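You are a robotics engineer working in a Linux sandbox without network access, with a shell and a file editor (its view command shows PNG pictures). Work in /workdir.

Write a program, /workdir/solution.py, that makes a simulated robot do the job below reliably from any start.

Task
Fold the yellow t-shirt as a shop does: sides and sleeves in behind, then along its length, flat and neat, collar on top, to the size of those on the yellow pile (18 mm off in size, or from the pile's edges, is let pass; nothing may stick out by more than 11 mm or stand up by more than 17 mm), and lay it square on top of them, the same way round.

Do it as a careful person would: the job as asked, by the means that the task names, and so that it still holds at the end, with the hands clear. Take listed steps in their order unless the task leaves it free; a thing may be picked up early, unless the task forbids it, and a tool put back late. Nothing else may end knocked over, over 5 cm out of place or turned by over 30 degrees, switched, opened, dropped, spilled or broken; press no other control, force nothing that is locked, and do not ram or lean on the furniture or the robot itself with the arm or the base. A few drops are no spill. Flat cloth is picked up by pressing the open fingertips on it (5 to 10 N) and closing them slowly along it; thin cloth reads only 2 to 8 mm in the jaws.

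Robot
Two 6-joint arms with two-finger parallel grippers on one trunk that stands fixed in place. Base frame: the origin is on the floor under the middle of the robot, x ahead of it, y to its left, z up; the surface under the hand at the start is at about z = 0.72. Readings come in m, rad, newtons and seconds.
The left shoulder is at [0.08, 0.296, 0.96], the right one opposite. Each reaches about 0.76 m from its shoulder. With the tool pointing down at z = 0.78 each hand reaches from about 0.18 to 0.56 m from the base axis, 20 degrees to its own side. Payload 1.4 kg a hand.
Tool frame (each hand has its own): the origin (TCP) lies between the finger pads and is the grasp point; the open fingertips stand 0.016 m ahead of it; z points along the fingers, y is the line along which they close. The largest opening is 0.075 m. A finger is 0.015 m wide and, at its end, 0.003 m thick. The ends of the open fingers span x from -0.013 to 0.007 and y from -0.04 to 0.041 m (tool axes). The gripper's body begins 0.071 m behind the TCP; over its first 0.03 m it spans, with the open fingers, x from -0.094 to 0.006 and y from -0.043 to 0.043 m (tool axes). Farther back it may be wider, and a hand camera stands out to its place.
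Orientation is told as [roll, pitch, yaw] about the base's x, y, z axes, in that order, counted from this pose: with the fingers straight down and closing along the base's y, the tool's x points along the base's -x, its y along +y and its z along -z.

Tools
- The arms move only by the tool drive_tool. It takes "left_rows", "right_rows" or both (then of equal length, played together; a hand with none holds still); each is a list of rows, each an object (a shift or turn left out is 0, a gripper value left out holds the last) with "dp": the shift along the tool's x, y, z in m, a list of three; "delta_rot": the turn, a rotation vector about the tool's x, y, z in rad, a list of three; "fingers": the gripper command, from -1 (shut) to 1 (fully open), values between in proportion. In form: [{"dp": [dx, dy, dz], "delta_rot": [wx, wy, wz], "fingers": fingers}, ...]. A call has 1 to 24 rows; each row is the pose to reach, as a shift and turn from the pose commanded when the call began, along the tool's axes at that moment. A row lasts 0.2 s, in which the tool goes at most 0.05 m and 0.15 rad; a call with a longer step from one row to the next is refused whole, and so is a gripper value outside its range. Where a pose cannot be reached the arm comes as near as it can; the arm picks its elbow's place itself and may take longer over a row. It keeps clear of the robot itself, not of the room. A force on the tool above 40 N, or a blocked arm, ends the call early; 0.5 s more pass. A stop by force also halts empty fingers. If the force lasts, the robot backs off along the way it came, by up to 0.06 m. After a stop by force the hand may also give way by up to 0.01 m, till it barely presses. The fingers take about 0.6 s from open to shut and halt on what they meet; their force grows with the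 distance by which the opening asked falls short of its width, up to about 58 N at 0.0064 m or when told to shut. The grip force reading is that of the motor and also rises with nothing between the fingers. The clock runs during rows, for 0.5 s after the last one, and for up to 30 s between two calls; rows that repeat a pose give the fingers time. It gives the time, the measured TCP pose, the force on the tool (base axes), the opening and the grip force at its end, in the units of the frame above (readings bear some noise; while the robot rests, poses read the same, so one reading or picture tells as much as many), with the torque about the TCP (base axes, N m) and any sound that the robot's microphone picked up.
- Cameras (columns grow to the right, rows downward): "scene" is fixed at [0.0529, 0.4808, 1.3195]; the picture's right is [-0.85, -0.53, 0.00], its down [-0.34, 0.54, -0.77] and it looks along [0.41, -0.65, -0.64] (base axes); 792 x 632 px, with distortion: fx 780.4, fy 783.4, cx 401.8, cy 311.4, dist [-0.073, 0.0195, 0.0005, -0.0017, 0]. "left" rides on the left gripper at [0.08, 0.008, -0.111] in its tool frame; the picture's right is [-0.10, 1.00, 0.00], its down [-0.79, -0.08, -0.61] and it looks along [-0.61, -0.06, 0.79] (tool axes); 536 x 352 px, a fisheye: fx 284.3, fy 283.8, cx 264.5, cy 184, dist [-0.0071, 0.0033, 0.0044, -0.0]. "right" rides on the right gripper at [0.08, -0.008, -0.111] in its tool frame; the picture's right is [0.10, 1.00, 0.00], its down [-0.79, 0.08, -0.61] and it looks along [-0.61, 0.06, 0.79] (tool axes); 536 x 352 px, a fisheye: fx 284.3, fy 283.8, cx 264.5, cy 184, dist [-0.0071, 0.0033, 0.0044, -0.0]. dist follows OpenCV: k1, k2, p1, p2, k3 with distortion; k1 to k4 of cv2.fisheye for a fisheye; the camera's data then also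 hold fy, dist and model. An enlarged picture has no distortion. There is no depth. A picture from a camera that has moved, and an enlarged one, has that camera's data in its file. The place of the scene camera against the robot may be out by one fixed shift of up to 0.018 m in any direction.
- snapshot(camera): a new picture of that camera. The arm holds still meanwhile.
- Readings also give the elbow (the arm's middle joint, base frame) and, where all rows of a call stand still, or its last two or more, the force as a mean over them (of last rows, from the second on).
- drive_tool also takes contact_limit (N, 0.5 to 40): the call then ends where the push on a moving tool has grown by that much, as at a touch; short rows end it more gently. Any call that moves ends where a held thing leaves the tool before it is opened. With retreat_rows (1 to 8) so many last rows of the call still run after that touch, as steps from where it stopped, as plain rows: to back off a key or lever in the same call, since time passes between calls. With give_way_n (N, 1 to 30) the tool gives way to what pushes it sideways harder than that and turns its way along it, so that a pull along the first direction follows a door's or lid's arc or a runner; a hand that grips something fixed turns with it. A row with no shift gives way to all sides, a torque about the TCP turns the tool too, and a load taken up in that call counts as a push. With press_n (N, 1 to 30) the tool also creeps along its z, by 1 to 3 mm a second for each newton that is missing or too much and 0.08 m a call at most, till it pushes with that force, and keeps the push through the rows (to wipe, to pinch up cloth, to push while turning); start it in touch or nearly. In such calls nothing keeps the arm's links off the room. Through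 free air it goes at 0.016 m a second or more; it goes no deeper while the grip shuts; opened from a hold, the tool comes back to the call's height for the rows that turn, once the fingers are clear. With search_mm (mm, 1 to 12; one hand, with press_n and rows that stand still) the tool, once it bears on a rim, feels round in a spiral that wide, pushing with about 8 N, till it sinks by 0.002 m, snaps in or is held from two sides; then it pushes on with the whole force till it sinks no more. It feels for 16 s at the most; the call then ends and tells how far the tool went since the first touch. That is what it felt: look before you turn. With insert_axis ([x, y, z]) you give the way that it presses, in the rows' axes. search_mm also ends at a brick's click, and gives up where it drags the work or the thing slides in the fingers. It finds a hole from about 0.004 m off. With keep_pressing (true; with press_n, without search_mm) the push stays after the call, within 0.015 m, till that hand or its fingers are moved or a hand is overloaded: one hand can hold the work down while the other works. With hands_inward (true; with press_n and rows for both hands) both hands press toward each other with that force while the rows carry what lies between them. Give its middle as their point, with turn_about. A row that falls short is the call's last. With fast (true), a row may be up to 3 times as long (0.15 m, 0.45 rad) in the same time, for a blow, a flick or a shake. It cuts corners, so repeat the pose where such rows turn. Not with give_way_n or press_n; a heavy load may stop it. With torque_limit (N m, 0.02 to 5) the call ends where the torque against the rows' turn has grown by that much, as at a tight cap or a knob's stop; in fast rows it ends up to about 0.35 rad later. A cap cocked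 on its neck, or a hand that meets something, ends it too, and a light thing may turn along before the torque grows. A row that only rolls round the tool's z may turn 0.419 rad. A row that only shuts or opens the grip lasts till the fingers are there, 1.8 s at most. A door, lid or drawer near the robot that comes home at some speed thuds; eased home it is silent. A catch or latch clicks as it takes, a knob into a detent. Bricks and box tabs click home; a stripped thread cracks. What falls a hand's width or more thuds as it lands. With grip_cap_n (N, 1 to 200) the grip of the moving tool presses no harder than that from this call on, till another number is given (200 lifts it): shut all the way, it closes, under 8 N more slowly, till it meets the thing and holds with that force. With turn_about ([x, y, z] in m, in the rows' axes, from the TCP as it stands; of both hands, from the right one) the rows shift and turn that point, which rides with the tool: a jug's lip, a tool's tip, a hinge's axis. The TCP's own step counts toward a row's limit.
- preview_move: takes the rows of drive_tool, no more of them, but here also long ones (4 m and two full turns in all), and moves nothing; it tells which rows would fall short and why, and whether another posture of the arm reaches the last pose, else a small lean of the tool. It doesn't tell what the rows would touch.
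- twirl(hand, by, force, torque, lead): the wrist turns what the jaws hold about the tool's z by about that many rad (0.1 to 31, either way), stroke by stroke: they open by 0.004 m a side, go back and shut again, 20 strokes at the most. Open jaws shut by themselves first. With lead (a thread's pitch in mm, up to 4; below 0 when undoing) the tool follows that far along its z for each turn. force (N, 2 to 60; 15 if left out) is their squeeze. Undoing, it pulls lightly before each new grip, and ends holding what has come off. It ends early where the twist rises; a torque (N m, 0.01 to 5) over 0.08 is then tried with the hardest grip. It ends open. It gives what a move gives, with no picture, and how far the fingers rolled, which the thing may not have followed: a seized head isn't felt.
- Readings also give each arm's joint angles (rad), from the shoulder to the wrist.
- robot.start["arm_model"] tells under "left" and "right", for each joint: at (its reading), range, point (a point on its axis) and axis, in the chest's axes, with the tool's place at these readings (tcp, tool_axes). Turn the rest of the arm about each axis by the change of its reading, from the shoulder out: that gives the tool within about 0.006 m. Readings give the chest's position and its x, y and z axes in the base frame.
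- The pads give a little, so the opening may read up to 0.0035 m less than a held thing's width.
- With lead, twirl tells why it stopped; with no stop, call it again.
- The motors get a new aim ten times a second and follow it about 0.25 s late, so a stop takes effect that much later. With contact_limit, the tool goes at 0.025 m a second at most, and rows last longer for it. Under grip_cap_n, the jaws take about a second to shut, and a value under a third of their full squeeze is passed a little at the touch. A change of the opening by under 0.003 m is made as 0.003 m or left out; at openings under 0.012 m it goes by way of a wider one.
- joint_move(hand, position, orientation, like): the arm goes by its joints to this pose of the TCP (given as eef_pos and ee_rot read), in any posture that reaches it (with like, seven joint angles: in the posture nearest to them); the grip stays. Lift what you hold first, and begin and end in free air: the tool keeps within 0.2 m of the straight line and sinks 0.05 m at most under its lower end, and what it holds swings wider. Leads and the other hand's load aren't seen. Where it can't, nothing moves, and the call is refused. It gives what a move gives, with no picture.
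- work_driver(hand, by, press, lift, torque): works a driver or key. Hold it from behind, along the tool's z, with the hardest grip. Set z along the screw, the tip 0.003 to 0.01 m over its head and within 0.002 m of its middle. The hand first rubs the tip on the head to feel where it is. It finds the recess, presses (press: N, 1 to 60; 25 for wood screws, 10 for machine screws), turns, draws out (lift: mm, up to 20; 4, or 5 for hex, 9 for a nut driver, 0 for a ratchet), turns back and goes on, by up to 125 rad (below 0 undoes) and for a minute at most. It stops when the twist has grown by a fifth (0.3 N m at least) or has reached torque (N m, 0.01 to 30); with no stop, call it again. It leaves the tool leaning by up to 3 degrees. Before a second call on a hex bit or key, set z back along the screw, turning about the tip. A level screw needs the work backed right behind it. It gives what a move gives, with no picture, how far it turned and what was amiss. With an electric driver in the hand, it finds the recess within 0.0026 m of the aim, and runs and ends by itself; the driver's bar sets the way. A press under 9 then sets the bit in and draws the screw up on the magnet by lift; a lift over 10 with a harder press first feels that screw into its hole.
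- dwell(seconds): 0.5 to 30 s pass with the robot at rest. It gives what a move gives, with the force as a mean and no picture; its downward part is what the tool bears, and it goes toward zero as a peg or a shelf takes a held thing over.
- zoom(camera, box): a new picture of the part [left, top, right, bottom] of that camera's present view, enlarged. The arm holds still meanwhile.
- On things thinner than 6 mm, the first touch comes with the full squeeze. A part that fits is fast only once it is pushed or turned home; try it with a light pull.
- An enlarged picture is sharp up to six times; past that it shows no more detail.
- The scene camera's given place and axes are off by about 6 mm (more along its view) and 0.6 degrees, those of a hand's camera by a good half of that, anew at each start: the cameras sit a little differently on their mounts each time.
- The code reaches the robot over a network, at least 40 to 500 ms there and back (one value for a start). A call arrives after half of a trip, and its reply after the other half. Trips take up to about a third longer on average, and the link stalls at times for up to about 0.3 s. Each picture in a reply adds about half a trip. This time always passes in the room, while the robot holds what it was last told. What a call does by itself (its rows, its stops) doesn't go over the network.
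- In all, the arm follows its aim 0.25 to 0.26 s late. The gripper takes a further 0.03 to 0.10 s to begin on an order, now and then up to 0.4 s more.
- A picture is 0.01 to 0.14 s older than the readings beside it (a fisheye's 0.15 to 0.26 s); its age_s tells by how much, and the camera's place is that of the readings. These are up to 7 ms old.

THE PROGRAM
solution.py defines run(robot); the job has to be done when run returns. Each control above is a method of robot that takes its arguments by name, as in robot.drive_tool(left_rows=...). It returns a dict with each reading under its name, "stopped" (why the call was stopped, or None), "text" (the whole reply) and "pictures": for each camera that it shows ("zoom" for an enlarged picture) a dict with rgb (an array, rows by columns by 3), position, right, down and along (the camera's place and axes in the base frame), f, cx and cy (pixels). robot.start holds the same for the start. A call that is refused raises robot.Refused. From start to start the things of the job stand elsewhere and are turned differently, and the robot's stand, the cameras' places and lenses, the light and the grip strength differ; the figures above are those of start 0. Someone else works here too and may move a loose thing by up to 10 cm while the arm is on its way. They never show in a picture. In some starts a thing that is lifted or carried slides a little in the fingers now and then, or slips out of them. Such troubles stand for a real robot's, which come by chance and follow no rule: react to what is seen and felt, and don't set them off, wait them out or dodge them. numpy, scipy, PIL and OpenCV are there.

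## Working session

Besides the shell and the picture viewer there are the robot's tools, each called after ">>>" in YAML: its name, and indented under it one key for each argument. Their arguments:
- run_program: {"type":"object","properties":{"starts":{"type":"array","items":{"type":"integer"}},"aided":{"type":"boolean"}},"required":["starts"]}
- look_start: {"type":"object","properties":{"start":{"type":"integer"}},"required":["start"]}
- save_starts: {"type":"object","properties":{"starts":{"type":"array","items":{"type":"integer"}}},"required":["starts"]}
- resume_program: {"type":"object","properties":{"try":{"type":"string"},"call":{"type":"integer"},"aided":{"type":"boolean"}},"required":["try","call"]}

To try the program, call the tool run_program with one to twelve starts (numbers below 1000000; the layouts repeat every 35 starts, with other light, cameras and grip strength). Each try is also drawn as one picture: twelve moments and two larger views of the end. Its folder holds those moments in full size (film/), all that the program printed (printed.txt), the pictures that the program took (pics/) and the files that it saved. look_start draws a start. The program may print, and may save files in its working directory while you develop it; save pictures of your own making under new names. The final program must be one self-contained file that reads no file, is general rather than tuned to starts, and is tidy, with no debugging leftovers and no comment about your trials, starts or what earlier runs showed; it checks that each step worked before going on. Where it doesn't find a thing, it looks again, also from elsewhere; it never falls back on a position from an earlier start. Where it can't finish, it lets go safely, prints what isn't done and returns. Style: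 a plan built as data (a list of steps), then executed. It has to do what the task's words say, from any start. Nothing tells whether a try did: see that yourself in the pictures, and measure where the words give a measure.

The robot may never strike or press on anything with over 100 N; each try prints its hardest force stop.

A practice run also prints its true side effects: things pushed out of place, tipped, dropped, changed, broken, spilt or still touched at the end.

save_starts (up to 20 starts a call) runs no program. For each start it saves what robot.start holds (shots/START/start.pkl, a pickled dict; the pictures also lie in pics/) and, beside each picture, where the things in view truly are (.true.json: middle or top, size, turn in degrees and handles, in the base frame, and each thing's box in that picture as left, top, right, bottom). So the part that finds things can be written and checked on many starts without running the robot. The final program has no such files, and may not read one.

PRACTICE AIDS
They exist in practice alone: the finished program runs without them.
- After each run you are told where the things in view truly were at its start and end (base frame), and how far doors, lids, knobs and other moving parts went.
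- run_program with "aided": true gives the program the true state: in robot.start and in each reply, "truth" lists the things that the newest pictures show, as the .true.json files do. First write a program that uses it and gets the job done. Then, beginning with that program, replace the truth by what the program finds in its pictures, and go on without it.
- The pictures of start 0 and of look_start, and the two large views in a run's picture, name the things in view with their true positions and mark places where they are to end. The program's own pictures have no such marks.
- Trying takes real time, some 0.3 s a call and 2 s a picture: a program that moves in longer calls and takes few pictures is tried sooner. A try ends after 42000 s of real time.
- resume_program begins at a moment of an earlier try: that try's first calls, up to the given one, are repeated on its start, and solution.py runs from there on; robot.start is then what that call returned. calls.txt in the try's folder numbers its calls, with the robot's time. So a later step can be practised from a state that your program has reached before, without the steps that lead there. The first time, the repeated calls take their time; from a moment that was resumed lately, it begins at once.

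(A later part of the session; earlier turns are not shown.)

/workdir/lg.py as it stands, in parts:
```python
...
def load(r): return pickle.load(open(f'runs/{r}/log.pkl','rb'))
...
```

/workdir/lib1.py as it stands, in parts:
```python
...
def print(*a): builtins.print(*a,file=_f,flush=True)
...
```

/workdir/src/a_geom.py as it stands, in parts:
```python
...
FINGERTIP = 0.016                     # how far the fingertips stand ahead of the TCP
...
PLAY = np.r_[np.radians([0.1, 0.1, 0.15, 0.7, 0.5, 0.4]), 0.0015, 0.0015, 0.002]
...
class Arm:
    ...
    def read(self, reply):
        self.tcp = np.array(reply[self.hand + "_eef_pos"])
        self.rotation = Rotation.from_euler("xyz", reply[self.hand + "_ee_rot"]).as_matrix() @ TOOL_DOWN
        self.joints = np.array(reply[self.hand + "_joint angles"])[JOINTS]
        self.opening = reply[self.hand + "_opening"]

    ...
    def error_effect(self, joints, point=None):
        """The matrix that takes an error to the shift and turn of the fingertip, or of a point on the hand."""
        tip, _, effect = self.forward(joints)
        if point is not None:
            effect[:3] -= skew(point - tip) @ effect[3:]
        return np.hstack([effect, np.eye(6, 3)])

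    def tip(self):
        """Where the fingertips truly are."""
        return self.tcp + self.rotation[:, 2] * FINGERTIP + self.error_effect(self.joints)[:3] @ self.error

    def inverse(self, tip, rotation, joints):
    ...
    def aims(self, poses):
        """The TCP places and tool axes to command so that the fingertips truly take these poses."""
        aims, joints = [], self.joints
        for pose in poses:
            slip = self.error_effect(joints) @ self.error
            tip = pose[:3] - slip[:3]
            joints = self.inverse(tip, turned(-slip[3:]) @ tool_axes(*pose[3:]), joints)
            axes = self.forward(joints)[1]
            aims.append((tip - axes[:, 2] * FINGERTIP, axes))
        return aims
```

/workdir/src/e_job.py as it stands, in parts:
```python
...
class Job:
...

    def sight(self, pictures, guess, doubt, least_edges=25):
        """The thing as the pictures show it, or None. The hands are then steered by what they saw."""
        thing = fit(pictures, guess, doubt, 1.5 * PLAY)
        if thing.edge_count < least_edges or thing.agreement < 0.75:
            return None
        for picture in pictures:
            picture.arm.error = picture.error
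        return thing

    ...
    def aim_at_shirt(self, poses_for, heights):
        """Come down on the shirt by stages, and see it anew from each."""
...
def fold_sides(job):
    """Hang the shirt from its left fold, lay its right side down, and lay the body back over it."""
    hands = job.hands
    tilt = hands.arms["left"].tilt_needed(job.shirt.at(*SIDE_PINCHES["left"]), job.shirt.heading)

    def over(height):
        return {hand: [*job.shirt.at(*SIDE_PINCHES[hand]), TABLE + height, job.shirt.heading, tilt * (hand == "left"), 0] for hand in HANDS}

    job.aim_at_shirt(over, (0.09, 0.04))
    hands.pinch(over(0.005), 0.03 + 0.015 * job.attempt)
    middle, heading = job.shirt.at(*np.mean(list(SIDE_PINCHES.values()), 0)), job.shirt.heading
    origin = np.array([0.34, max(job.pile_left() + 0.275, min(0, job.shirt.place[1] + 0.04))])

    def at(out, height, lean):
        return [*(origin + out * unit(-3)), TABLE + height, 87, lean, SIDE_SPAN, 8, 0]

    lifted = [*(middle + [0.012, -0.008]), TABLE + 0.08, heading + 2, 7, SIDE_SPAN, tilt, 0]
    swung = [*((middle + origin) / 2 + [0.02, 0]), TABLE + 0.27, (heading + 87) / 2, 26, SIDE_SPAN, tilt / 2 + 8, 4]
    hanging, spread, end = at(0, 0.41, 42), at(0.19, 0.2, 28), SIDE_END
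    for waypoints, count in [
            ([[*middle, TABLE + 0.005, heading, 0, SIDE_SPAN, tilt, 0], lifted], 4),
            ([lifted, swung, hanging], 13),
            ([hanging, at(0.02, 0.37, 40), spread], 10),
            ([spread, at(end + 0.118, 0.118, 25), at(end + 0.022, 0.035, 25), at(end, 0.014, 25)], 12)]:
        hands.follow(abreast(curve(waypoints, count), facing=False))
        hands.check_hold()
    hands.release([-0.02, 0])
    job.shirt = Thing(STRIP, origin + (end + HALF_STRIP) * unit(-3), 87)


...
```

```bash
cd /workdir && cat e6.py && cat mk6.py mkvar.py && cat fake.py
```

```text
def plan_turn(ch,C,Ct,a0,a1,pts,y0):
    P={}
    for h,(pu,pv) in pts.items():
        W=[]
        for k in np.r_[0,ease(int(max(15,abs(a1-a0)/4.5)))]:
            a=a0+(a1-a0)*k; W.append([*(C+(Ct-C)*k+(unit(a)*pu+unit(a+90)*pv)*(1+.01*k)),.724,a+y0,0,0])
        P[h]=np.array(W)
    return P
def to(b,ch,tag,f=None,n=1,**t):
    return b.go(tag,f=f,n=n,**{h:armpath(ch,h,[np.array(c,float)])[h][0][:2] for h,c in t.items()})
def turn(b,ch,P,ro,F):
    Q={h:armpath(ch,h,P[h])[h] for h in H}
    for z,n in ((.80,1),(.737,4)): to(b,ch,'down',f=fing(ro),n=n,**{h:[*P[h][0,:2],z,*P[h][0,3:]] for h in H})
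    b.still(H,[None]*5,'press',press_n=F); b.snap('left','right')
    b.rows({h:[(p+b.pose(h)[0]-Q[h][0][0],R,f) for p,R,f in Q[h][1:]] for h in H},'turn',press_n=F); b.snap('left','right')
    b.go('up',**{h:(b.pose(h)[0]+[0,0,.06],b.pose(h)[1]) for h in H})
def plan_zig(ch,t,V,cy):
    c=np.array(t['own_corners'])[:,:2]; nk=np.array(t['neck'][:2]); w=c[0]-c[1]; w/=np.linalg.norm(w); u=np.array([w[1],-w[0]])
    a=c[0]+u*.045-w*(.1825-.112); w2=c[3]-c[2]; w2/=np.linalg.norm(w2); u2=np.array([w2[1],-w2[0]]); bb=nk+u2*(.44-.483)+w2*.112
    d=bb-a; psi=np.degrees(np.arctan2(d[1],d[0])); m=(a+bb)/2; sp=.395; tl=tilt_for(ch,'left',bb,psi)
    hd=87; n=unit(hd-90); c0=np.array([.34,cy]); e=V['e']
    def W(s,h,lean): return [*(c0+n*s),.722+h,hd,lean,sp,8,0]
    lift=spline([[*m,.727,psi,0,sp,tl,0],[m[0]+.015,m[1]-.01,.82,psi+3,8,sp,tl,0],[(m[0]+c0[0])/2+.02,(m[1]+cy)/2,1.0,(psi+hd)/2,26,sp,tl/2+8,4],W(0,.425,42)],16)
    lay1=spline([W(0,.425,42),W(.02,.385,40),W(.19,.215,28)],10)
    lay2=spline([W(.19,.215,28),W(e+.125,.125,25),W(e+.022,.035,25),W(e+.015,.022,25)],11)
    return a,bb,psi,tl,[barpath(ch,c) for c in (lift,lay1,lay2,[np.array(W(e+.005,.017,25)),np.array(W(e,.014,25))])],n
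def strip(t):
    u=np.array(t['neck'][:2])-t['centre'][:2]; u/=np.linalg.norm(u); return np.array(t['neck'][:2]),u,np.degrees(np.arctan2(u[1],u[0]))
def stack(b):
    P=sorted((x for x in b.log[-1]['truth'] if x['name'].startswith('folded')),key=lambda x:x['centre'][2]); print('PILE',[(x['centre'],x['yaw']+90) for x in P])
    return np.array(P[-1]['centre'][:2]),P[-1]['yaw']+90
def main(b):
    robot=b.r; key=[x for x in robot.start['truth'] if 'neck' in x][0]['centre']; V=VAR[round(key[0],3),round(key[1],3)]; print(V); op=.05
    ch={h:Chain(robot.start['arm_model'][h]) for h in H}
    b.go('look',left=([.28,.2,.99],ori(-10)),right=([.28,-.3,.99],ori(-10)),f=1); b.snap('left','right'); home,hp=stack(b)
    b.go('look',left=([.28,.2,.99],ori(-35)),right=([.28,-.15,.99],ori(25))); b.snap('left','right','scene')
    o,u,v=shirt_frame(shirt(b)); C=o+u*.255; cy=C[1]
    turn(b,ch,plan_turn(ch,C,C+[np.clip(.53-C[0],.02,.06),0],np.degrees(np.arctan2(u[1],u[0])),50,{'left':(.095,.17),'right':(-.15,-.12)},0),.05,5)
    b.go('look',left=([.33,cy+.2,.98],ori(0)),right=([.26,cy-.16,.98],ori(30)),f=fing(op)); b.snap('left','right','scene')
    print(shirt(b))
    a_=np.radians(hp); left=home[1]+.115*np.cos(a_)+.122*abs(np.sin(a_)); cy=max(left+.275,min(0,cy+.04)); print('cy',cy)
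    a,bb,psi,tl,P,n=plan_zig(ch,shirt(b),V,cy)
    at=lambda z:dict(left=[*bb,z,psi,tl,0],right=[*a,z,psi,0,0])
    to(b,ch,'a',**at(.80)); b.snap('left','right')
    to(b,ch,'b',n=3,**at(.745)); b.snap('left','right')
    for att in range(2):
        to(b,ch,'c',f=fing(op),**at(.730)); b.still(H,[None]*5,'press',press_n=5); b.snap('left','right')
        if shut(b,H,op,3 if att==0 else 5): break
        op=.06; to(b,ch,'up',f=fing(op),**at(.75))
    else: return say('no pinch')
    b.snap('left','right')
    b.play(P[0],'lift'); b.snap('scene')
    if min(b.last[h+'_opening'] for h in H)<.0012: return say('lost')
    b.play(P[1],'lay1')
    b.play(P[2],'lay2'); b.snap('left','right')
    b.play(P[3],'lay3'); b.snap('left','right')
    b.play({h:[(b.pose(h)[0]+np.r_[-n*k*.02,k*.06+.0005],b.pose(h)[1],fing(.03)) for k in (0,.02,.04,.4,1)] for h in H},'open')
    b.go('strip',left=([.33,cy+.25,.98],ori(-10)),right=([.34,cy-.06,.97],ori(0)),f=1); b.snap('scene','left','right')
    t=shirt(b); print('STRIP',t); nk,u,hd=strip(t); M=nk-u*.233
    turn(b,ch,plan_turn(ch,M,np.array([.44,.125]),hd,0,{'left':(.11,V['tv']),'right':(-.11,-V['tv'])},-45),V['to'],V['tF'])
    b.go('strip2',left=([.3,.2,.98],ori(-20)),right=([.28,-.12,.98],ori(20)),f=1); b.snap('left','right','scene')
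    t=shirt(b); print('STRIP2',t); nk,u,hd=strip(t); M=nk-u*.233
    goal=np.array([np.clip(home[0],V['x0'],.41),-.19]); c,pp=home,hp
    for att in range(3):
        to(b,ch,'pile',right=[c[0]-.03,c[1],.93,pp,0,0]); b.snap('right'); c,pp=stack(b)
        if np.linalg.norm(c-goal)<.018 or att==2: break
        to(b,ch,'pile',n=4,right=[*c,.792,pp,0,0]); b.still(['right'],[None]*6,'press',press_n=V['dF']); b.snap('right')
        Q=armpath(ch,'right',[np.r_[c+(goal-c)*1.1*k,.782,pp+(hp-pp)*k,0,0] for k in np.r_[0,ease(int(np.clip(np.linalg.norm(goal-c)/.015,5,24)))]])['right']
        b.rows({'right':[(p+b.pose('right')[0]-Q[0][0],R,f) for p,R,f in Q[1:]]},'drag',press_n=V['dF']); b.snap('right'); c,pp=stack(b)
        b.go('up',right=(b.pose('right')[0]+[0,0,.05],b.pose('right')[1]))
    sp=V['sp']; tl,tr=25,20; op=V['op']; d=unit(pp)
    B=lambda z:[*M,z,hd,0,sp,tl,tr]
    b.play(bar3(ch,[[*M,.86,hd,0,.3,tl,tr]],fing(op)),'a3'); b.snap('left','right')
    b.play(bar3(ch,spline([[*M,.86,hd,0,.3,tl,tr],B(.79),B(.755)],5)),'b3'); b.snap('left','right')
    for att in range(2):
        b.play(bar3(ch,[B(.736)],fing(op)),'c3'); b.still(H,[None]*5,'press',press_n=V['F']); b.snap('left','right')
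        if shut(b,H,op,3 if att==0 else 5,press=V['F']): break
        op=.06; b.play(bar3(ch,[B(.76)],fing(op)),'up')
    else: return say('no pinch 3')
    b.snap('left','right')
    W=lambda s,h,l,t=0:[*(c+d*s),.782+h,pp,l,sp,tl+t,tr]
    top=[M[0]+.01,M[1]-.06,1.05,hd/2+pp/2,32,sp,tl,tr]
    b.play(bar3(ch,spline([B(.73),[*M,.87,hd,8,sp,tl,tr],top],12)),'lift3'); b.snap('scene','left','right')
    if min(b.last[h+'_opening'] for h in H)<.0012: return say('lost 3')
    b.play(bar3(ch,spline([top,W(.135,.29,45,5)],10)),'carry'); b.snap('scene','left','right')
    ln=V['ln']
    b.play(bar3(ch,spline([W(.135,.29,45,5),W(.13,.235,42,5),W(0,.115,32),W(-.08,.05,ln),W(-.095,.035,ln)],15)),'lay4'); b.snap('scene','left','right')
    b.play(bar3(ch,[W(-.11,.026,ln),W(-.12,V['h'],ln)]),'lay5'); b.snap('left','right')
    b.play({h:[(b.pose(h)[0]+np.r_[-d*k*.015,k*.07+.0005],b.pose(h)[1],fing(.03)) for k in (0,.02,.04,.4,1)] for h in H},'open3'); b.snap('left','right')
    b.go('end',left=([.3,.25,.98],ori(-30)),right=([c[0]-.05,c[1]-.05,.97],ori(-30)),f=1)
    to(b,ch,'end',right=[c[0]-.03,c[1],.95,pp,0,0]); b.snap('left','scene','right'); t=shirt(b); print('FOLDED',t); c,pp=stack(b)
    for att in range(2):
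        n=unit(pp+90); mv=home-c
        if np.linalg.norm(mv)<.025 or mv@n>-.01: break
        mv=n*(mv@n)+unit(pp)*np.clip(mv@unit(pp),(mv@n)*.3,-(mv@n)*.3)
        p0=c+n*.15; p1=c+n*.115; yw=pp+90
        to(b,ch,'back',right=[*p0,.88,yw,-15,0]); b.snap('right'); to(b,ch,'back',n=4,right=[*p0,.733,yw,-15,0]); b.snap('right')
        b.play(armpath(ch,'right',spline([[*p0,.733,yw,-15,0],[*p1,.733,yw,-15,0],[*(p1+mv),.733,yw+hp-pp,-15,0]],int(np.clip(np.linalg.norm(mv)/.013+4,6,24)))),'push'); b.snap('right')
        to(b,ch,'up',right=[*(p1+mv+n*.02),.735,yw,-15,0]); to(b,ch,'up',right=[*(p1+mv+n*.03),.88,yw,-15,0]); c=c+mv
        to(b,ch,'end',right=[c[0]-.03,c[1],.95,pp,0,0]); b.snap('scene','right'); c,pp=stack(b); print('END',shirt(b))
def run(robot):
    b=Bot(robot)
    try: main(b)
    finally: b.save()
from mkvar import *
S=[0,1,3,4,7,8,13,16,19,26,30,34]; V={}
for i,s in enumerate(S):
    V[s]=dict(e=-.045,tv=[.06,.085][i%2],to=[.04,.075][i//2%2],tF=[4,7][i//6],dF=[8,12,16][i%3],x0=[.37,.395][i//3%2],sp=[.15,.18][i//2%2],op=[.04,.06][(i+i//4)%2],F=[5,8][i//3%2],ln=[15,30][i//3%2],h=[.014,.022][i//6])
build(V,'e6.py')
from cam import truth
def keyed(d):
    out={}
    for s,v in d.items():
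        c=[x for x in truth(s%35) if 'neck' in x][0]['centre']; out[round(c[0],3),round(c[1],3)]=v
    assert len(out)==len(d); return 'VAR='+repr(out)
def build(V,*files): open('solution.py','w').write(open('lib1.py').read()+open('lib2.py').read()+keyed(V)+'\n'+''.join(open(f).read() for f in files))
"""kinematic stand-in for the robot, to catch program errors"""
import pickle,numpy as np,sys,copy
from scipy.spatial.transform import Rotation as Rot
R0=np.diag([-1.,1,-1])
class Fake:
    class Refused(Exception): pass
    def __init__(s,start,truth=None):
        s.start=pickle.load(open(f'/workdir/shots/{start}/start.pkl','rb')); s.st={k:v for k,v in s.start.items() if k not in('pictures','arm_model')}
        if truth: s.start['truth']=truth
        s.truth=truth
    def drive_tool(s,**a):
        n=None
        for h in('left','right'):
            rows=a.get(h+'_rows')
            if not rows: continue
            assert 1<=len(rows)<=24 and n in(None,len(rows)); n=len(rows)
            p=np.array(s.st[h+'_eef_pos']);R=Rot.from_euler('xyz',s.st[h+'_ee_rot']).as_matrix()@R0; lp=np.zeros(3);lw=np.zeros(3)
            for r in rows:
                dp=np.array(r.get('dp',[0,0,0]));w=np.array(r.get('delta_rot',[0,0,0]))
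                if np.linalg.norm(dp-lp)>.05 or max(np.linalg.norm(w-lw),(Rot.from_rotvec(lw).inv()*Rot.from_rotvec(w)).magnitude())>.15: print('!!! step too long',h,np.linalg.norm(dp-lp),np.linalg.norm(w-lw))
                lp,lw=dp,w
                if 'fingers' in r: assert -1<=r['fingers']<=1; s.st[h+'_opening']=max((r['fingers']+1)/2*.075,.003)
            s.st[h+'_eef_pos']=list(p+R@dp); s.st[h+'_ee_rot']=list(Rot.from_matrix(R@Rot.from_rotvec(w).as_matrix()@R0).as_euler('xyz'))
        s.st['clock']+=.2*n+.5
        return {**s.st,'stopped':None,'text':''}
    def snapshot(s,camera): return {'pictures':{camera:s.start['pictures'][camera]},'truth':s.truth}
```

```bash
cd /workdir && cat lib2.py | head -220; cat lg.py; cat off.py; cat rep.py
```

```text
def unit(a): return np.array([np.cos(np.radians(a)),np.sin(np.radians(a))])
def armpath(ch,h,C,f=None):
    out=[];q=None;worst=0
    for c in C:
        R=ori(*c[3:6]); q,p1,R1=ch[h].ik(c[:3],R,q); worst=max(worst,np.degrees(np.linalg.norm(lgf(R@R1.T)))); out.append((*tip(c[:3],R1),f))
    if worst>3: print('worst',h,round(worst))
    return {h:out}
def tilt_for(ch,h,p,yaw,z=.76):
    for tl in range(0,45,3):
        R=ori(yaw,tl); q,p1,R1=ch[h].ik(np.r_[p,z],R)
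        if np.linalg.norm(lgf(R@R1.T))<.01: break
    return tl
def shut(b,hs,op,n,press=5):
    b.still(hs,list(np.linspace(fing(op),-1,n+1)[1:])+[-1],'close',press_n=press)
    return all(b.last[h+'_opening']>.0012 for h in hs)
def shirt(b):
    for d in b.log[::-1]:
        if 'pictures' in d and d['pictures']:
            for t in d.get('truth',[]):
                if 'neck' in t: return t
def pile(b):
    return max((x for d in b.log for x in d.get('truth',[]) if x['name'].startswith('folded')),key=lambda x:x['centre'][2])
def bar3(ch,C,f=None):
    """rows x,y,z,heading,lean,span,tiltL,tiltR; the fold line lies across the heading"""
    out={}
    for h,sg in (('left',1),('right',-1)):
        out.update(armpath(ch,h,[np.r_[c[:2]+sg*unit(c[3]+90)*c[5]/2,c[2],c[3]-sg*90,c[6 if sg>0 else 7],-sg*c[4]] for c in np.array(C,float)],f))
    return out
import pickle,numpy as np,cv2
from cam import *
def load(r): return pickle.load(open(f'runs/{r}/log.pkl','rb'))
def snaps(L,cam): return [(i,d) for i,d in enumerate(L) if d['tag'].startswith('snap') and cam in d['pictures']]
def after(L,tag,cam,k=0):
    i=[j for j,d in enumerate(L) if d['tag']==tag][k]
    return next(d for j,d in snaps(L,cam) if j>i)
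def sh(d): return next((t for t in d['truth'] if 'neck' in t),None)
def grid(ims,cols,out='v/m.jpg'):
    ims=list(ims)
    while len(ims)%cols: ims.append(ims[0]*0)
    cv2.imwrite(out,np.vstack([np.hstack(ims[i:i+cols]) for i in range(0,len(ims),cols)])[...,::-1])
def lab(im,t): im=np.ascontiguousarray(im); cv2.putText(im,str(t),(4,16),0,.55,(255,0,0),2); return im
"""offline helpers: run the program's own vision on logged pictures"""
import pickle,numpy as np,cv2,glob,time
from lg import load,snaps,after,sh,grid,lab
exec(''.join(open(f'/workdir/src/{f}.py').read() for f in('a_geom','b_vision','c_shapes')))
np.set_printoptions(precision=1,suppress=True,linewidth=200)
def arms(L): return {h:Arm(h,L[0]) for h in HANDS}
def pic(A,d,h=None):
    h=h or next(iter(d['pictures'])); A[h].read(d); return Picture(d['pictures'][h],A[h])
def pics(A,L,tag,k=0,hands=HANDS):
    i=[j for j,d in enumerate(L) if d['tag']==tag][k]+1; out=[]
    while i<len(L) and L[i]['tag'].startswith('snap'):
        if next(iter(L[i]['pictures'])) in hands: out.append(pic(A,L[i])); out[-1].truth=L[i].get('truth')
        i+=1
    return out
def tshirt(P):
    t=next(x for p in P for x in p.truth if 'neck' in x); return t
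def flat_truth(t):
    c=np.array(t['own_corners'])[:,:2]; o=(c[0]+c[1])/2; hd=bearing(np.array(t['neck'][:2])-o); return Thing(SHIRT,o-unit(hd)*HEM,hd)
def pile_truth(P):
    t=max((x for p in P for x in p.truth if x['name'].startswith('folded')),key=lambda x:x['centre'][2]); return np.array(t['centre'][:2]),t['yaw']+90
def calibrate(A,L,truth=False):
    P=pics(A,L,'look',0)+pics(A,L,'look',1)
    g=flat_truth(tshirt(P)) if truth else search(P,SHIRT,(.3,.65,-.2,.3),np.arange(-30,31,5))
    t=fit(P,g,1e-4 if truth else .05,ERROR_SPREAD,(.06,.045,.03,.018,.01,.008))
    for h in HANDS: A[h].usual_error=A[h].error=np.mean([p.error for p in P if p.arm.hand==h],0)
    return t,g,P
def draw(p,t,txt=''):
    im=np.ascontiguousarray(np.clip(p.image*215,0,255).astype(np.uint8)); X,N=t.outline(); ok,uv,_=p.edges(X,N,.008)
    for q,k in zip(p.pixels(X),ok): cv2.circle(im,tuple(int(x) for x in np.clip(q,-999,999)),2,(0,0,255) if k else (255,0,0),-1)
    return lab(im,txt)
def topview(p,place,hd,z,ur=.17,vr=.17,res=.001):
    U,V=np.meshgrid(np.arange(ur,-ur,-res),np.arange(vr,-vr,-res),indexing='ij'); X=np.dstack([place+U[...,None]*unit(hd)+V[...,None]*unit(hd+90),U*0+z])
    return cv2.remap(p.image,p.pixels(X).astype(np.float32),None,cv2.INTER_LINEAR)
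RUNS=[r[5:] for r in sorted(glob.glob('runs/013_*')+glob.glob('runs/010_*'))]
import sys,re,ast,numpy as np
def box(t):
    c=np.array(t['corners'])[:,:2]; e=[np.linalg.norm(c[i]-c[(i+1)%4]) for i in range(4)]; return np.round(e,3)
for r in sys.argv[1:]:
    print('==',r)
    for l in open(f'runs/{r}/log.txt'):
        k=l.split(' ')[0]
        if k in('STRIP','STRIP2','FOLDED','END'):
            t=eval(l[len(k):]); print(k,t['centre'],box(t),t['top_z'],'neck',t['neck'][:2], t['corners'] if k=='FOLDED' else '')
        elif k=='PILE' or l.startswith("{'e'"): print(l.strip())
```

```bash
cd /workdir && cat lib1.py; cat t8.py t10.py; cat runs/013_start0/calls.txt | head -120; ls runs/013_start0
```

```text
import numpy as np, pickle, time
from scipy.spatial.transform import Rotation as Rot
import builtins
_f=open('log.txt','w')
def print(*a): builtins.print(*a,file=_f,flush=True)
say=builtins.print
R0=np.diag([-1.,1,-1])
def rv(v): return Rot.from_rotvec(v).as_matrix()
def lg(R): return Rot.from_matrix(R).as_rotvec()
def rpy(r): return Rot.from_euler('xyz',r).as_matrix()@R0
H=('left','right')
def ori(yaw=0,tilt=0,lean=0):
    """yaw; tilt of the fingers towards the heading; lean of the fingers to the right of the heading (deg)"""
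    return rv([0,0,np.radians(yaw)])@rv([-np.radians(lean),0,0])@rv([0,-np.radians(tilt),0])@R0
def tip(p,R): return np.array(p,float)-R[:,2]*.016,R
def fing(w): return 2*w/.075-1
def ease(n): 
    t=np.arange(1,n+1)/n; return t-np.sin(2*np.pi*t)/(2*np.pi)*.8
class Bot:
    def __init__(s,robot):
        s.r=robot; s.last=robot.start; s.log=[]; s.t0=time.time(); s.rec('start',robot.start)
    def pose(s,h): return np.array(s.last[h+'_eef_pos']),rpy(s.last[h+'_ee_rot'])
    def tip(s,h): p,R=s.pose(h); return p+R[:,2]*.016
    def rec(s,tag,r,**kw):
        d=dict(r); d['tag']=tag; d.update(kw); s.log.append(d)
    def save(s): pickle.dump(s.log,open('log.pkl','wb'))
    def rows(s,paths,tag='',ref=None,**kw):
        a={}
        for h,path in paths.items():
            p0,Rc=ref[h] if ref else s.pose(h); rows=[]
            for p,R,f in path:
                row={'dp':list(map(float,Rc.T@(p-p0))),'delta_rot':list(map(float,lg(Rc.T@R)))}
                if f is not None: row['fingers']=float(f)
                rows.append(row)
            a[h+'_rows']=rows
        r=s.r.drive_tool(**a,**kw); s.last=r; s.rec(tag,r)
        print(f"{tag} t={r['clock']:.1f} real={time.time()-s.t0:.0f}",r['stopped'] or '')
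        for h in paths:
            print('    ',h,'tip',np.round(s.tip(h),4),'err',np.round((s.pose(h)[0]-paths[h][-1][0])*1e3,1),'rerr',np.round(np.degrees(lg(s.pose(h)[1]@paths[h][-1][1].T)),1),'F',r[h+'_force'],'open',r[h+'_opening'],r[h+'_grip_force'])
        for l in r['text'].split('\n'):
            if 'reach' in l or 'sound' in l or 'left the' in l or 'leant' in l: print('    >>',l)
        return r
    def play(s,paths,tag='',**kw):
        out={h:[] for h in paths}; prev={h:s.pose(h) for h in paths}; n=len(next(iter(paths.values())))
        for i in range(n):
            k=int(np.ceil(max(max(np.linalg.norm(paths[h][i][0]-prev[h][0])/.048,np.linalg.norm(lg(paths[h][i][1]@prev[h][1].T))/.145,1e-6) for h in paths)))
            for h in paths:
                p,R,f=paths[h][i]; w=lg(R@prev[h][1].T)
                out[h]+=[(prev[h][0]+(p-prev[h][0])*j/k,rv(w*j/k)@prev[h][1],f) for j in range(1,k+1)]; prev[h]=(p,R)
        n=len(next(iter(out.values()))); ref=None
        for i in range(0,n,24):
            r=s.rows({h:q[i:i+24] for h,q in out.items()},tag,ref,**kw)
            if r['stopped']:break
            ref={h:q[min(n,i+24)-1][:2] for h,q in out.items()}
        return r
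    def go(s,tag='',f=None,n=1,**t):
        kw={k:t.pop(k) for k in list(t) if k not in H}; paths={}
        for h,(p,R) in t.items():
            p0,Ra=s.pose(h); w=lg(R@Ra.T)
            paths[h]=[(p0+(np.array(p)-p0)*k,rv(w*k)@Ra,f) for k in (ease(n) if n>1 else [1])]
        return s.play(paths,tag,**kw)
    def still(s,hs,fs,tag='',**kw): return s.rows({h:[(*s.pose(h),f) for f in fs] for h in hs},tag,**kw)
    def snap(s,*cams,tag=''):
        for cam in cams:
            r=s.r.snapshot(camera=cam); s.rec('snap '+tag,{**s.last,**r})
def shirt_frame(t):
    c=np.array(t['own_corners'])[:,:2]; o=(c[0]+c[1])/2; u=(c[2]+c[3])/2-o; u/=np.linalg.norm(u); return o,u,np.array([-u[1],u[0]])
def bar(c,tilts):
    """c = x,y,z,heading,lean,span"""
    d=np.array([np.cos(np.radians(c[3])),np.sin(np.radians(c[3])),0])*c[5]/2
    return {'left':tip(c[:3]+d,ori(c[3],tilts[0],c[4])),'right':tip(c[:3]-d,ori(c[3],tilts[1],c[4]))}
def rod(a,t):
    c,s=np.cos(t),np.sin(t); x,y,z=a; k=1-c
    return np.array([[c+x*x*k,x*y*k-z*s,x*z*k+y*s],[x*y*k+z*s,c+y*y*k,y*z*k-x*s],[x*z*k-y*s,y*z*k+x*s,c+z*z*k]])
def lgf(R):
    w=np.array([R[2,1]-R[1,2],R[0,2]-R[2,0],R[1,0]-R[0,1]])/2; s=np.linalg.norm(w); c=(np.trace(R)-1)/2
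    return w if s<1e-9 else w*np.arctan2(s,c)/s
class Chain:
    def __init__(s,m,chest=(0,0,.96)):
        k=[0,1,3,4,5,6]
        s.at=np.array(m['at'])[k];s.pt=np.array(m['point'])[k]+chest;s.ax=np.array(m['axis'])[k];s.R=np.array(m['tool_axes']).T;s.rng=np.array(m['range'])[k]+[.06,-.06]
        s.ax=s.ax/np.linalg.norm(s.ax,axis=1,keepdims=True); u,_,vt=np.linalg.svd(s.R); s.R=u@vt; s.tip=np.array(m['tcp'])+chest+s.R[:,2]*.016
        s.rng[2,0]=.55
    def fk(s,q):
        R=np.eye(3);t=np.zeros(3);P=np.zeros((6,3));A=np.zeros((6,3))
        for i in range(6):
            P[i]=R@s.pt[i]+t;A[i]=R@s.ax[i]; R=R@rod(s.ax[i],q[i]-s.at[i]); t=P[i]-R@s.pt[i]
        return R@s.tip+t,R@s.R,P,A
    def ik(s,p,R,q=None):
        q=np.array(s.at if q is None else q,float); w=.02
        for it in range(40):
            p1,R1,P,A=s.fk(q); e=np.r_[p-p1,w*lgf(R@R1.T)]; J=np.vstack([np.cross(A,p1-P).T,w*A.T]); free=np.ones(6,bool)
            for _ in range(3):
                Jf=J*free; dq=np.linalg.solve(Jf.T@Jf+2e-5*np.eye(6),Jf.T@e)
                hit=free&(((q<=s.rng[:,0]+1e-9)&(dq<0))|((q>=s.rng[:,1]-1e-9)&(dq>0)))
                if not hit.any():break
                free&=~hit
            m=np.abs(dq).max(); q=np.clip(q+dq*min(1,.3/max(m,1e-9)),s.rng[:,0],s.rng[:,1])
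            if m<1e-3:break
        p1,R1,_,_=s.fk(q); return q,p1,R1
def spline(W,n):
    from scipy.interpolate import PchipInterpolator
    W=np.array(W,float); d=np.r_[0,np.cumsum(np.linalg.norm(np.diff(W[:,:3],axis=0),axis=1))]
    return PchipInterpolator(d/d[-1],W)(ease(n))
def barpath(ch,C,f=None):
    out={h:[] for h in H}; q={h:None for h in H}; worst={h:0 for h in H}
    for c in C:
        d=np.array([np.cos(np.radians(c[3])),np.sin(np.radians(c[3])),0])*c[5]/2
        for h,p,R in (('left',c[:3]+d,ori(c[3],c[6],c[4])),('right',c[:3]-d,ori(c[3],c[7],c[4]))):
            q[h],p1,R1=ch[h].ik(p,R,q[h]); worst[h]=max(worst[h],np.degrees(np.linalg.norm(lgf(R@R1.T)))); out[h].append((*tip(p,R1),f))
    print('worst rot',worst); return out
from off import *
import sys
def loc(P,o,h): P=np.array(P); return np.c_[(P[:,:2]-o)@unit(h),(P[:,:2]-o)@unit(h+90),P[:,2]]
def f(X,z): return ' '.join('(%4d %4d %3d)'%(x[0]*1e3,x[1]*1e3,(x[2]-z)*1e3) for x in X)
for r in [r for r in RUNS if r.startswith('013')]:
    T={}
    for l in open(f'runs/{r}/log.txt'):
        k=l.split(' ')[0]
        if k in('STRIP','STRIP2','FOLDED'): T[k]=eval(l[len(k):])
        if l.startswith("{'e'"): V=eval(l)
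        if k=='PILE' and 'FOLDED' not in T: pl=eval(l[4:])[-1]
    if 'FOLDED' not in T: continue
    print(r[9:],{k:V[k] for k in('sp','op','ln','h')})
    for k in('STRIP','STRIP2'):
        t=T[k]; nk=np.array(t['neck'][:2]); c=np.array(t['corners'])[:,:2]; hem=c[np.argsort(np.linalg.norm(c-nk,axis=1))[2:]].mean(0); h=bearing(nk-hem)
        print('   ',k.ljust(6),f(loc(t['own_corners'],nk-unit(h)*.237,h),.72),t['top_z'])
    t=T['FOLDED']; print('    FOLDED',f(loc(t['own_corners']+[t['neck']],np.array(pl[0][:2]),pl[1]),.782),t['top_z'])
from off import *
ims=[];side=[]
for r in [r for r in RUNS if r.startswith('013')]:
    L=load(r); A=arms(L)
    if not any(d['tag']=='drag' for d in L): continue
    calibrate(A,L,True); c,h=pile_truth(pics(A,L,'carry'))
    n=[j for j,d in enumerate(L) if d['tag']=='a3'][0]; p0=pic(A,L[n-1]); fit([p0],Thing(PILE,c,h),1e-4,PLAY*2)
    P=pics(A,L,'end',1); p=P[1]; p.error=p0.error; t=tshirt(P)
    v=topview(p,c,h,.79,.17,.17,.001); im=np.ascontiguousarray(np.clip(v*215,0,255).astype(np.uint8)); cv2.rectangle(im,(170-107,170-122),(170+107,170+122),(0,0,255),1)
    for k,col in (('corners',(255,0,0)),('own_corners',(0,150,0))):
        for x in t[k]: d=np.array(x[:2])-c; cv2.circle(im,(int(170-d@unit(h+90)*1e3),int(170-d@unit(h)*1e3)),3,col,-1)
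    ims.append(lab(im,f"{r[9:]} {t['lies_open']} {t['top_z']} strip {tshirt(pics(A,L,'strip'))['lies_open']}"))
    q=P[0]; u=q.pixels(np.r_[c,.77]); x0=int(np.clip(u[0]-85,0,536-170)); y0=int(np.clip(u[1]-85,0,352-170)); side.append(cv2.resize(np.clip(q.image[y0:y0+170,x0:x0+170]*215,0,255).astype(np.uint8),(340,340),interpolation=cv2.INTER_CUBIC))
grid(ims+[ims[0]*0]+side[:5],5)
1 1.6 s drive_tool
2 1.8 s snapshot
3 2.0 s snapshot
4 3.7 s drive_tool
5 3.8 s snapshot
6 4.0 s snapshot
7 4.2 s snapshot
8 6.8 s drive_tool
9 8.4 s drive_tool
10 10.0 s drive_tool
11 10.1 s snapshot
12 10.3 s snapshot
13 14.0 s drive_tool
14 14.1 s snapshot
15 14.3 s snapshot
16 15.4 s drive_tool
17 17.4 s drive_tool
18 17.6 s snapshot
19 17.8 s snapshot
20 17.9 s snapshot
21 20.4 s drive_tool
22 20.5 s snapshot
23 20.7 s snapshot
24 22.0 s drive_tool
25 22.1 s snapshot
26 22.3 s snapshot
27 23.2 s drive_tool
28 24.8 s drive_tool
29 24.9 s snapshot
30 25.1 s snapshot
31 32.2 s drive_tool
32 32.4 s snapshot
33 32.6 s snapshot
34 37.6 s drive_tool
35 37.7 s snapshot
36 40.8 s drive_tool
37 43.8 s drive_tool
38 44.0 s snapshot
39 44.2 s snapshot
40 45.2 s drive_tool
41 45.4 s snapshot
42 45.6 s snapshot
43 47.5 s drive_tool
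44 50.7 s drive_tool
45 50.8 s snapshot
46 51.0 s snapshot
47 51.2 s snapshot
48 53.4 s drive_tool
49 54.8 s drive_tool
50 56.4 s drive_tool
51 56.5 s snapshot
52 56.7 s snapshot
53 61.2 s drive_tool
54 61.4 s snapshot
55 61.5 s snapshot
56 62.8 s drive_tool
57 65.1 s drive_tool
58 65.2 s snapshot
59 65.4 s snapshot
60 65.6 s snapshot
61 67.3 s drive_tool
62 67.4 s snapshot
63 69.3 s drive_tool
64 71.1 s drive_tool
65 71.2 s snapshot
66 73.9 s drive_tool
67 74.1 s snapshot
68 75.2 s drive_tool
69 76.4 s drive_tool
70 76.5 s snapshot
71 79.8 s drive_tool
72 79.9 s snapshot
73 80.1 s snapshot
74 81.8 s drive_tool
75 82.0 s snapshot
76 82.2 s snapshot
77 83.0 s drive_tool
78 84.7 s drive_tool
79 84.8 s snapshot
80 85.0 s snapshot
81 92.1 s drive_tool
82 92.2 s snapshot
83 92.4 s snapshot
84 95.6 s drive_tool
85 95.7 s snapshot
86 95.9 s snapshot
87 96.1 s snapshot
88 99.0 s drive_tool
89 99.1 s snapshot
90 99.3 s snapshot
91 99.5 s snapshot
92 103.3 s drive_tool
93 103.4 s snapshot
94 103.6 s snapshot
95 103.8 s snapshot
96 104.9 s drive_tool
97 105.0 s snapshot
98 105.2 s snapshot
99 107.1 s drive_tool
100 107.2 s snapshot
101 107.4 s snapshot
102 111.1 s drive_tool
103 112.6 s drive_tool
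104 112.7 s snapshot
105 112.9 s snapshot
106 113.1 s snapshot
107 116.2 s drive_tool
108 116.3 s snapshot
109 118.2 s drive_tool
110 118.3 s snapshot
111 122.1 s drive_tool
112 122.2 s snapshot
113 123.1 s drive_tool
114 124.5 s drive_tool
115 127.3 s drive_tool
116 127.5 s snapshot
117 127.7 s snapshot
calls.txt
film
film.png
log.pkl
log.txt
pics
printed.txt
solution.py
```

```bash
cd /workdir && python - <<'EOF'
import re
def sub(f,a,b):
    s=open(f).read(); assert s.count(a)==1,(f,a,s.count(a)); open(f,'w').write(s.replace(a,b))
sub('src/a_geom.py','''    def tip(self):
        """Where the fingertips truly are."""
        return self.tcp + self.rotation[:, 2] * FINGERTIP + self.error_effect(self.joints)[:3] @ self.error
''','''    def slip(self, joints):
        """The shift and turn from the fingertips as read to the true ones. Heights are taken as read."""
        return self.error_effect(joints) @ self.error * [1, 1, 0, 1, 1, 1]

    def tip(self):
        return self.tcp + self.rotation[:, 2] * FINGERTIP + self.slip(self.joints)[:3]
''')
sub('src/a_geom.py','slip = self.error_effect(joints) @ self.error\n            tip','slip = self.slip(joints)\n            tip')
sub('src/e_job.py','job.aim_at_shirt(over, (0.09, 0.04))','job.aim_at_shirt(over, (0.08, 0.03))')
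sub('src/e_job.py','''    def sight(self, pictures, guess, doubt, least_edges=25):
        """The thing as the pictures show it, or None. The hands are then steered by what they saw."""
        thing = fit(pictures, guess, doubt, 1.5 * PLAY)
        if thing.edge_count < least_edges or thing.agreement < 0.75:''','''    def sight(self, pictures, guess, doubt, least_edges=25):
        """The thing as the pictures show it, or None. The hands are then steered by what they saw."""
        thing = fit(pictures, guess, doubt, 2.5 * PLAY)
        if thing.edge_count < least_edges or thing.agreement < 0.7:''')
EOF
cat t12.py t13.py; python - <<'EOF'
import pickle
L=pickle.load(open('/workdir/runs/013_start0/log.pkl','rb'))
d=L[2]; print(d.keys()); 
for t in d['truth']: print(t)
print(L[1]['text'])
print({k:v for k,v in d['pictures']['left'].items() if k!='rgb'})
print(L[1].keys(), L[1].get('pictures'))
EOF
```

```text
from off import *
def rel(t,A,P,ref):
    out=[]
    for p in P:
        a=p.arm; a.read(ref); a.error=p.error; d=a.tip(); out+=[(d[:2]-t.place)@unit(t.heading),(d[:2]-t.place)@unit(t.heading+90),d[2]-TABLE]
    return np.array(out)*1e3
ims=[]
for r in [r for r in RUNS if r.startswith('013')]:
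    L=load(r); A=arms(L); tags=[d['tag'] for d in L]
    if 'drag' not in tags: continue
    calibrate(A,L); P=pics(A,L,'look',2); t=fit(P,search(P,SHIRT,(.35,.65,-.2,.3),np.arange(20,80,6)),.05,1.5*PLAY); ref=L[tags.index('c')+1]; s=r[9:].ljust(3)+str(rel(t,A,P,ref).round())
    for tag,k in(('a',0),('b',0),('press',1)):
        P=pics(A,L,tag,k); t=fit(P,t,.03,1.5*PLAY); s+=f' {rel(t,A,P,ref).round()} {t.edge_count} {t.agreement:.2f}'
    print(s.replace('.0 ',' ').replace('. ',' '))
    P=pics(A,L,'strip2'); t=fit(P,search(P,STRIP,(.35,.55,0,.25),np.arange(-15,21,5)),.05,1.5*PLAY); ref=L[tags.index('c3')+1]; s='   '+str(rel(t,A,P,ref).round())
    for tag,k in(('a3',0),('b3',0),('press',tags[:tags.index('c3')].count('press'))):
        P=pics(A,L,tag,k); t=fit(P,t,.03,1.5*PLAY); s+=f' {rel(t,A,P,ref).round()} {t.edge_count} {t.agreement:.2f}'
        if r[9:] in('1','30') and tag!='press': ims+=[draw(p,t,r) for p in P]
    print(s.replace('. ',' '))
    P=pics(A,L,'carry'); c,h=pile_truth(P); t=fit(P,Thing(PILE,c+[.008,-.008],h+2),.02,1.5*PLAY); print('      carry',(t.place-c)*1e3,round(t.heading-h,1),t.edge_count,round(t.agreement,2))
    if r[9:] in('1','30'): ims+=[draw(p,t,r) for p in P]
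grid(ims,4); im=cv2.imread('v/m.jpg'); cv2.imwrite('v/m.jpg',cv2.resize(im,None,fx=.8,fy=.8))
from off import *
def rel(t,A,P,ref):
    out=[]
    for p in P:
        a=p.arm; a.read(ref); a.error=p.error; d=a.tip(); out+=[(d[:2]-t.place)@unit(t.heading),(d[:2]-t.place)@unit(t.heading+90)]
    return np.array(out)*1e3
Z=[];D={}
for r in [r for r in RUNS if r.startswith('013')]:
    L=load(r); A=arms(L); tags=[d['tag'] for d in L]
    if 'drag' not in tags: continue
    calibrate(A,L)
    for d in [L[i] for i,t in enumerate(tags) if t=='press' and tags[i-1]!='pile']:
        for h in HANDS: a=A[h]; a.read(d); E=a.error_effect(a.joints); z=(a.tcp+a.rotation[:,2]*.016)[2]; Z.append([tags[tags.index('press')-1]==0,z,z+E[2,3:6]@a.usual_error[3:6],z+E[2]@a.usual_error])
    for m in (1.5,2.5,4):
        P=pics(A,L,'look',2); t=fit(P,search(P,SHIRT,(.35,.65,-.2,.3),np.arange(20,80,6)),.05,1.5*PLAY); ref=L[tags.index('c')+1]; R=[]
        for tag,k in(('a',0),('b',0),('press',1)):
            P=pics(A,L,tag,k); t=fit(P,t,.03,m*PLAY); R.append(np.r_[rel(t,A,P,ref),t.edge_count,t.agreement*100])
        D.setdefault(('S2',m),[]).append(R)
        P=pics(A,L,'strip2'); t=fit(P,search(P,STRIP,(.35,.55,0,.25),np.arange(-15,21,5)),.05,1.5*PLAY); ref=L[tags.index('c3')+1]; R=[]
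        for tag,k in(('a3',0),('b3',0),('press',tags[:tags.index('c3')].count('press'))):
            P=pics(A,L,tag,k); t=fit(P,t,.03,m*PLAY); x=rel(t,A,P,ref); f=t.form*1e3; x[[1,3]]-=(f[:3]-f[3:6]).mean()/2; R.append(np.r_[x,t.edge_count,t.agreement*100])
        D.setdefault(('S3',m),[]).append(R)
Z=np.array(Z,float)[:,1:].reshape(9,-1,3); print('z mean',Z.mean(0).T*1e3-720,'\nsd',Z.std(0).T*1e3)
for k,R in D.items():
    R=np.array(R); print(k,'a-b',np.sqrt(((R[:,0]-R[:,1])**2).mean(0))[:4],'b-press',np.sqrt(((R[:,1]-R[:,2])**2).mean(0))[:4],'min edges/agree',R.min(0)[:,4:].ravel())
dict_keys(['stopped', 'text', 'clock', 'left_eef_pos', 'left_ee_rot', 'left_force', 'left_torque', 'left_opening', 'left_grip_force', 'left_joint angles', 'left_elbow', 'right_eef_pos', 'right_ee_rot', 'right_force', 'right_torque', 'right_opening', 'right_grip_force', 'right_joint angles', 'right_elbow', "left joints allow a turn about the tool's z of", "right joints allow a turn about the tool's z of", 'chest position', 'chest axes', 'truth', 'pictures', 'taken', 'tag'])
{'name': 'yellow t-shirt', 'centre': [0.469, 0.071, 0.722], 'corners': [[0.574, -0.212, 0.723], [0.617, 0.335, 0.723], [0.224, 0.273, 0.722], [0.196, -0.09, 0.723]], 'top_z': 0.728, 'own_corners': [[0.224, 0.273, 0.722], [0.196, -0.09, 0.723], [0.574, -0.212, 0.723], [0.617, 0.335, 0.723]], 'lies_open': 1.0, 'neck': [0.692, 0.054, 0.722]}
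{'name': 'folded yellow t-shirt', 'centre': [0.345, -0.345, 0.772], 'size': [0.215, 0.244, 0.021], 'yaw': -93.0, 'tilt': 0, 'foot_top_z': [0.761, 0.782]}
{'name': 'folded yellow t-shirt', 'centre': [0.354, -0.349, 0.751], 'size': [0.215, 0.244, 0.021], 'yaw': -92.0, 'tilt': 0, 'foot_top_z': [0.739, 0.763]}
{'name': 'folded yellow t-shirt', 'centre': [0.348, -0.345, 0.73], 'size': [0.215, 0.244, 0.021], 'yaw': -95.0, 'tilt': 0, 'foot_top_z': [0.718, 0.742]}
{'name': 'red tape gun', 'centre': [0.364, 0.514, 0.749], 'size': [0.307, 0.125, 0.058], 'yaw': 10.0, 'tilt': 0, 'foot_top_z': [0.72, 0.778], 'handles': [[0.275, 0.481, 0.749]]}
clock: 1.6
left_eef_pos: [0.281, 0.2008, 0.9884]
left_ee_rot: [-0.002, -0.002, -0.176]
left_force: [3.3, -1.1, 1.5]
left_torque: [-0.03, 0.0, 0.02]
left_opening: 0.075
left_grip_force: 0.0
left_joint angles: [0.384, 0.047, 0.0, 1.744, 1.349, 1.569, 0.208]
left_elbow: [0.09, 0.2881, 1.224]
right_eef_pos: [0.2844, -0.2982, 0.9904]
right_ee_rot: [-0.001, -0.005, -0.176]
right_force: [2.7, 0.8, 1.5]
right_torque: [0.01, 0.0, -0.02]
right_opening: 0.075
right_grip_force: 0.1
right_joint angles: [-0.021, -0.021, 0.0, 1.805, 1.353, 1.574, 0.155]
right_elbow: [0.0739, -0.3001, 1.2241]
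left joints allow a turn about the tool's z of: [2.443, -1.92]
right joints allow a turn about the tool's z of: [1.92, -2.269]
chest position: [-0.0001, -0.0001, 0.96]
chest axes: [[1.0, 0.0, 0.0], [0.0, 1.0, 0.0], [0.0, 0.0, 1.0]]
{'position': array([0.2024, 0.2232, 1.0989]), 'right': array([0.2687, 0.9632, 0.    ]), 'down': array([ 0.7603, -0.2121,  0.6139]), 'along': array([ 0.5913, -0.165 , -0.7894]), 'f': 284.3, 'cx': 264.5, 'cy': 184.0, 'fy': 283.8, 'dist': array([-0.0071,  0.0033,  0.0044, -0.    ]), 'model': 'fisheye', 'age_s': 0.173}
dict_keys(['stopped', 'text', 'clock', 'left_eef_pos', 'left_ee_rot', 'left_force', 'left_torque', 'left_opening', 'left_grip_force', 'left_joint angles', 'left_elbow', 'right_eef_pos', 'right_ee_rot', 'right_force', 'right_torque', 'right_opening', 'right_grip_force', 'right_joint angles', 'right_elbow', "left joints allow a turn about the tool's z of", "right joints allow a turn about the tool's z of", 'chest position', 'chest axes', 'truth', 'pictures', 'tag']) {}
```

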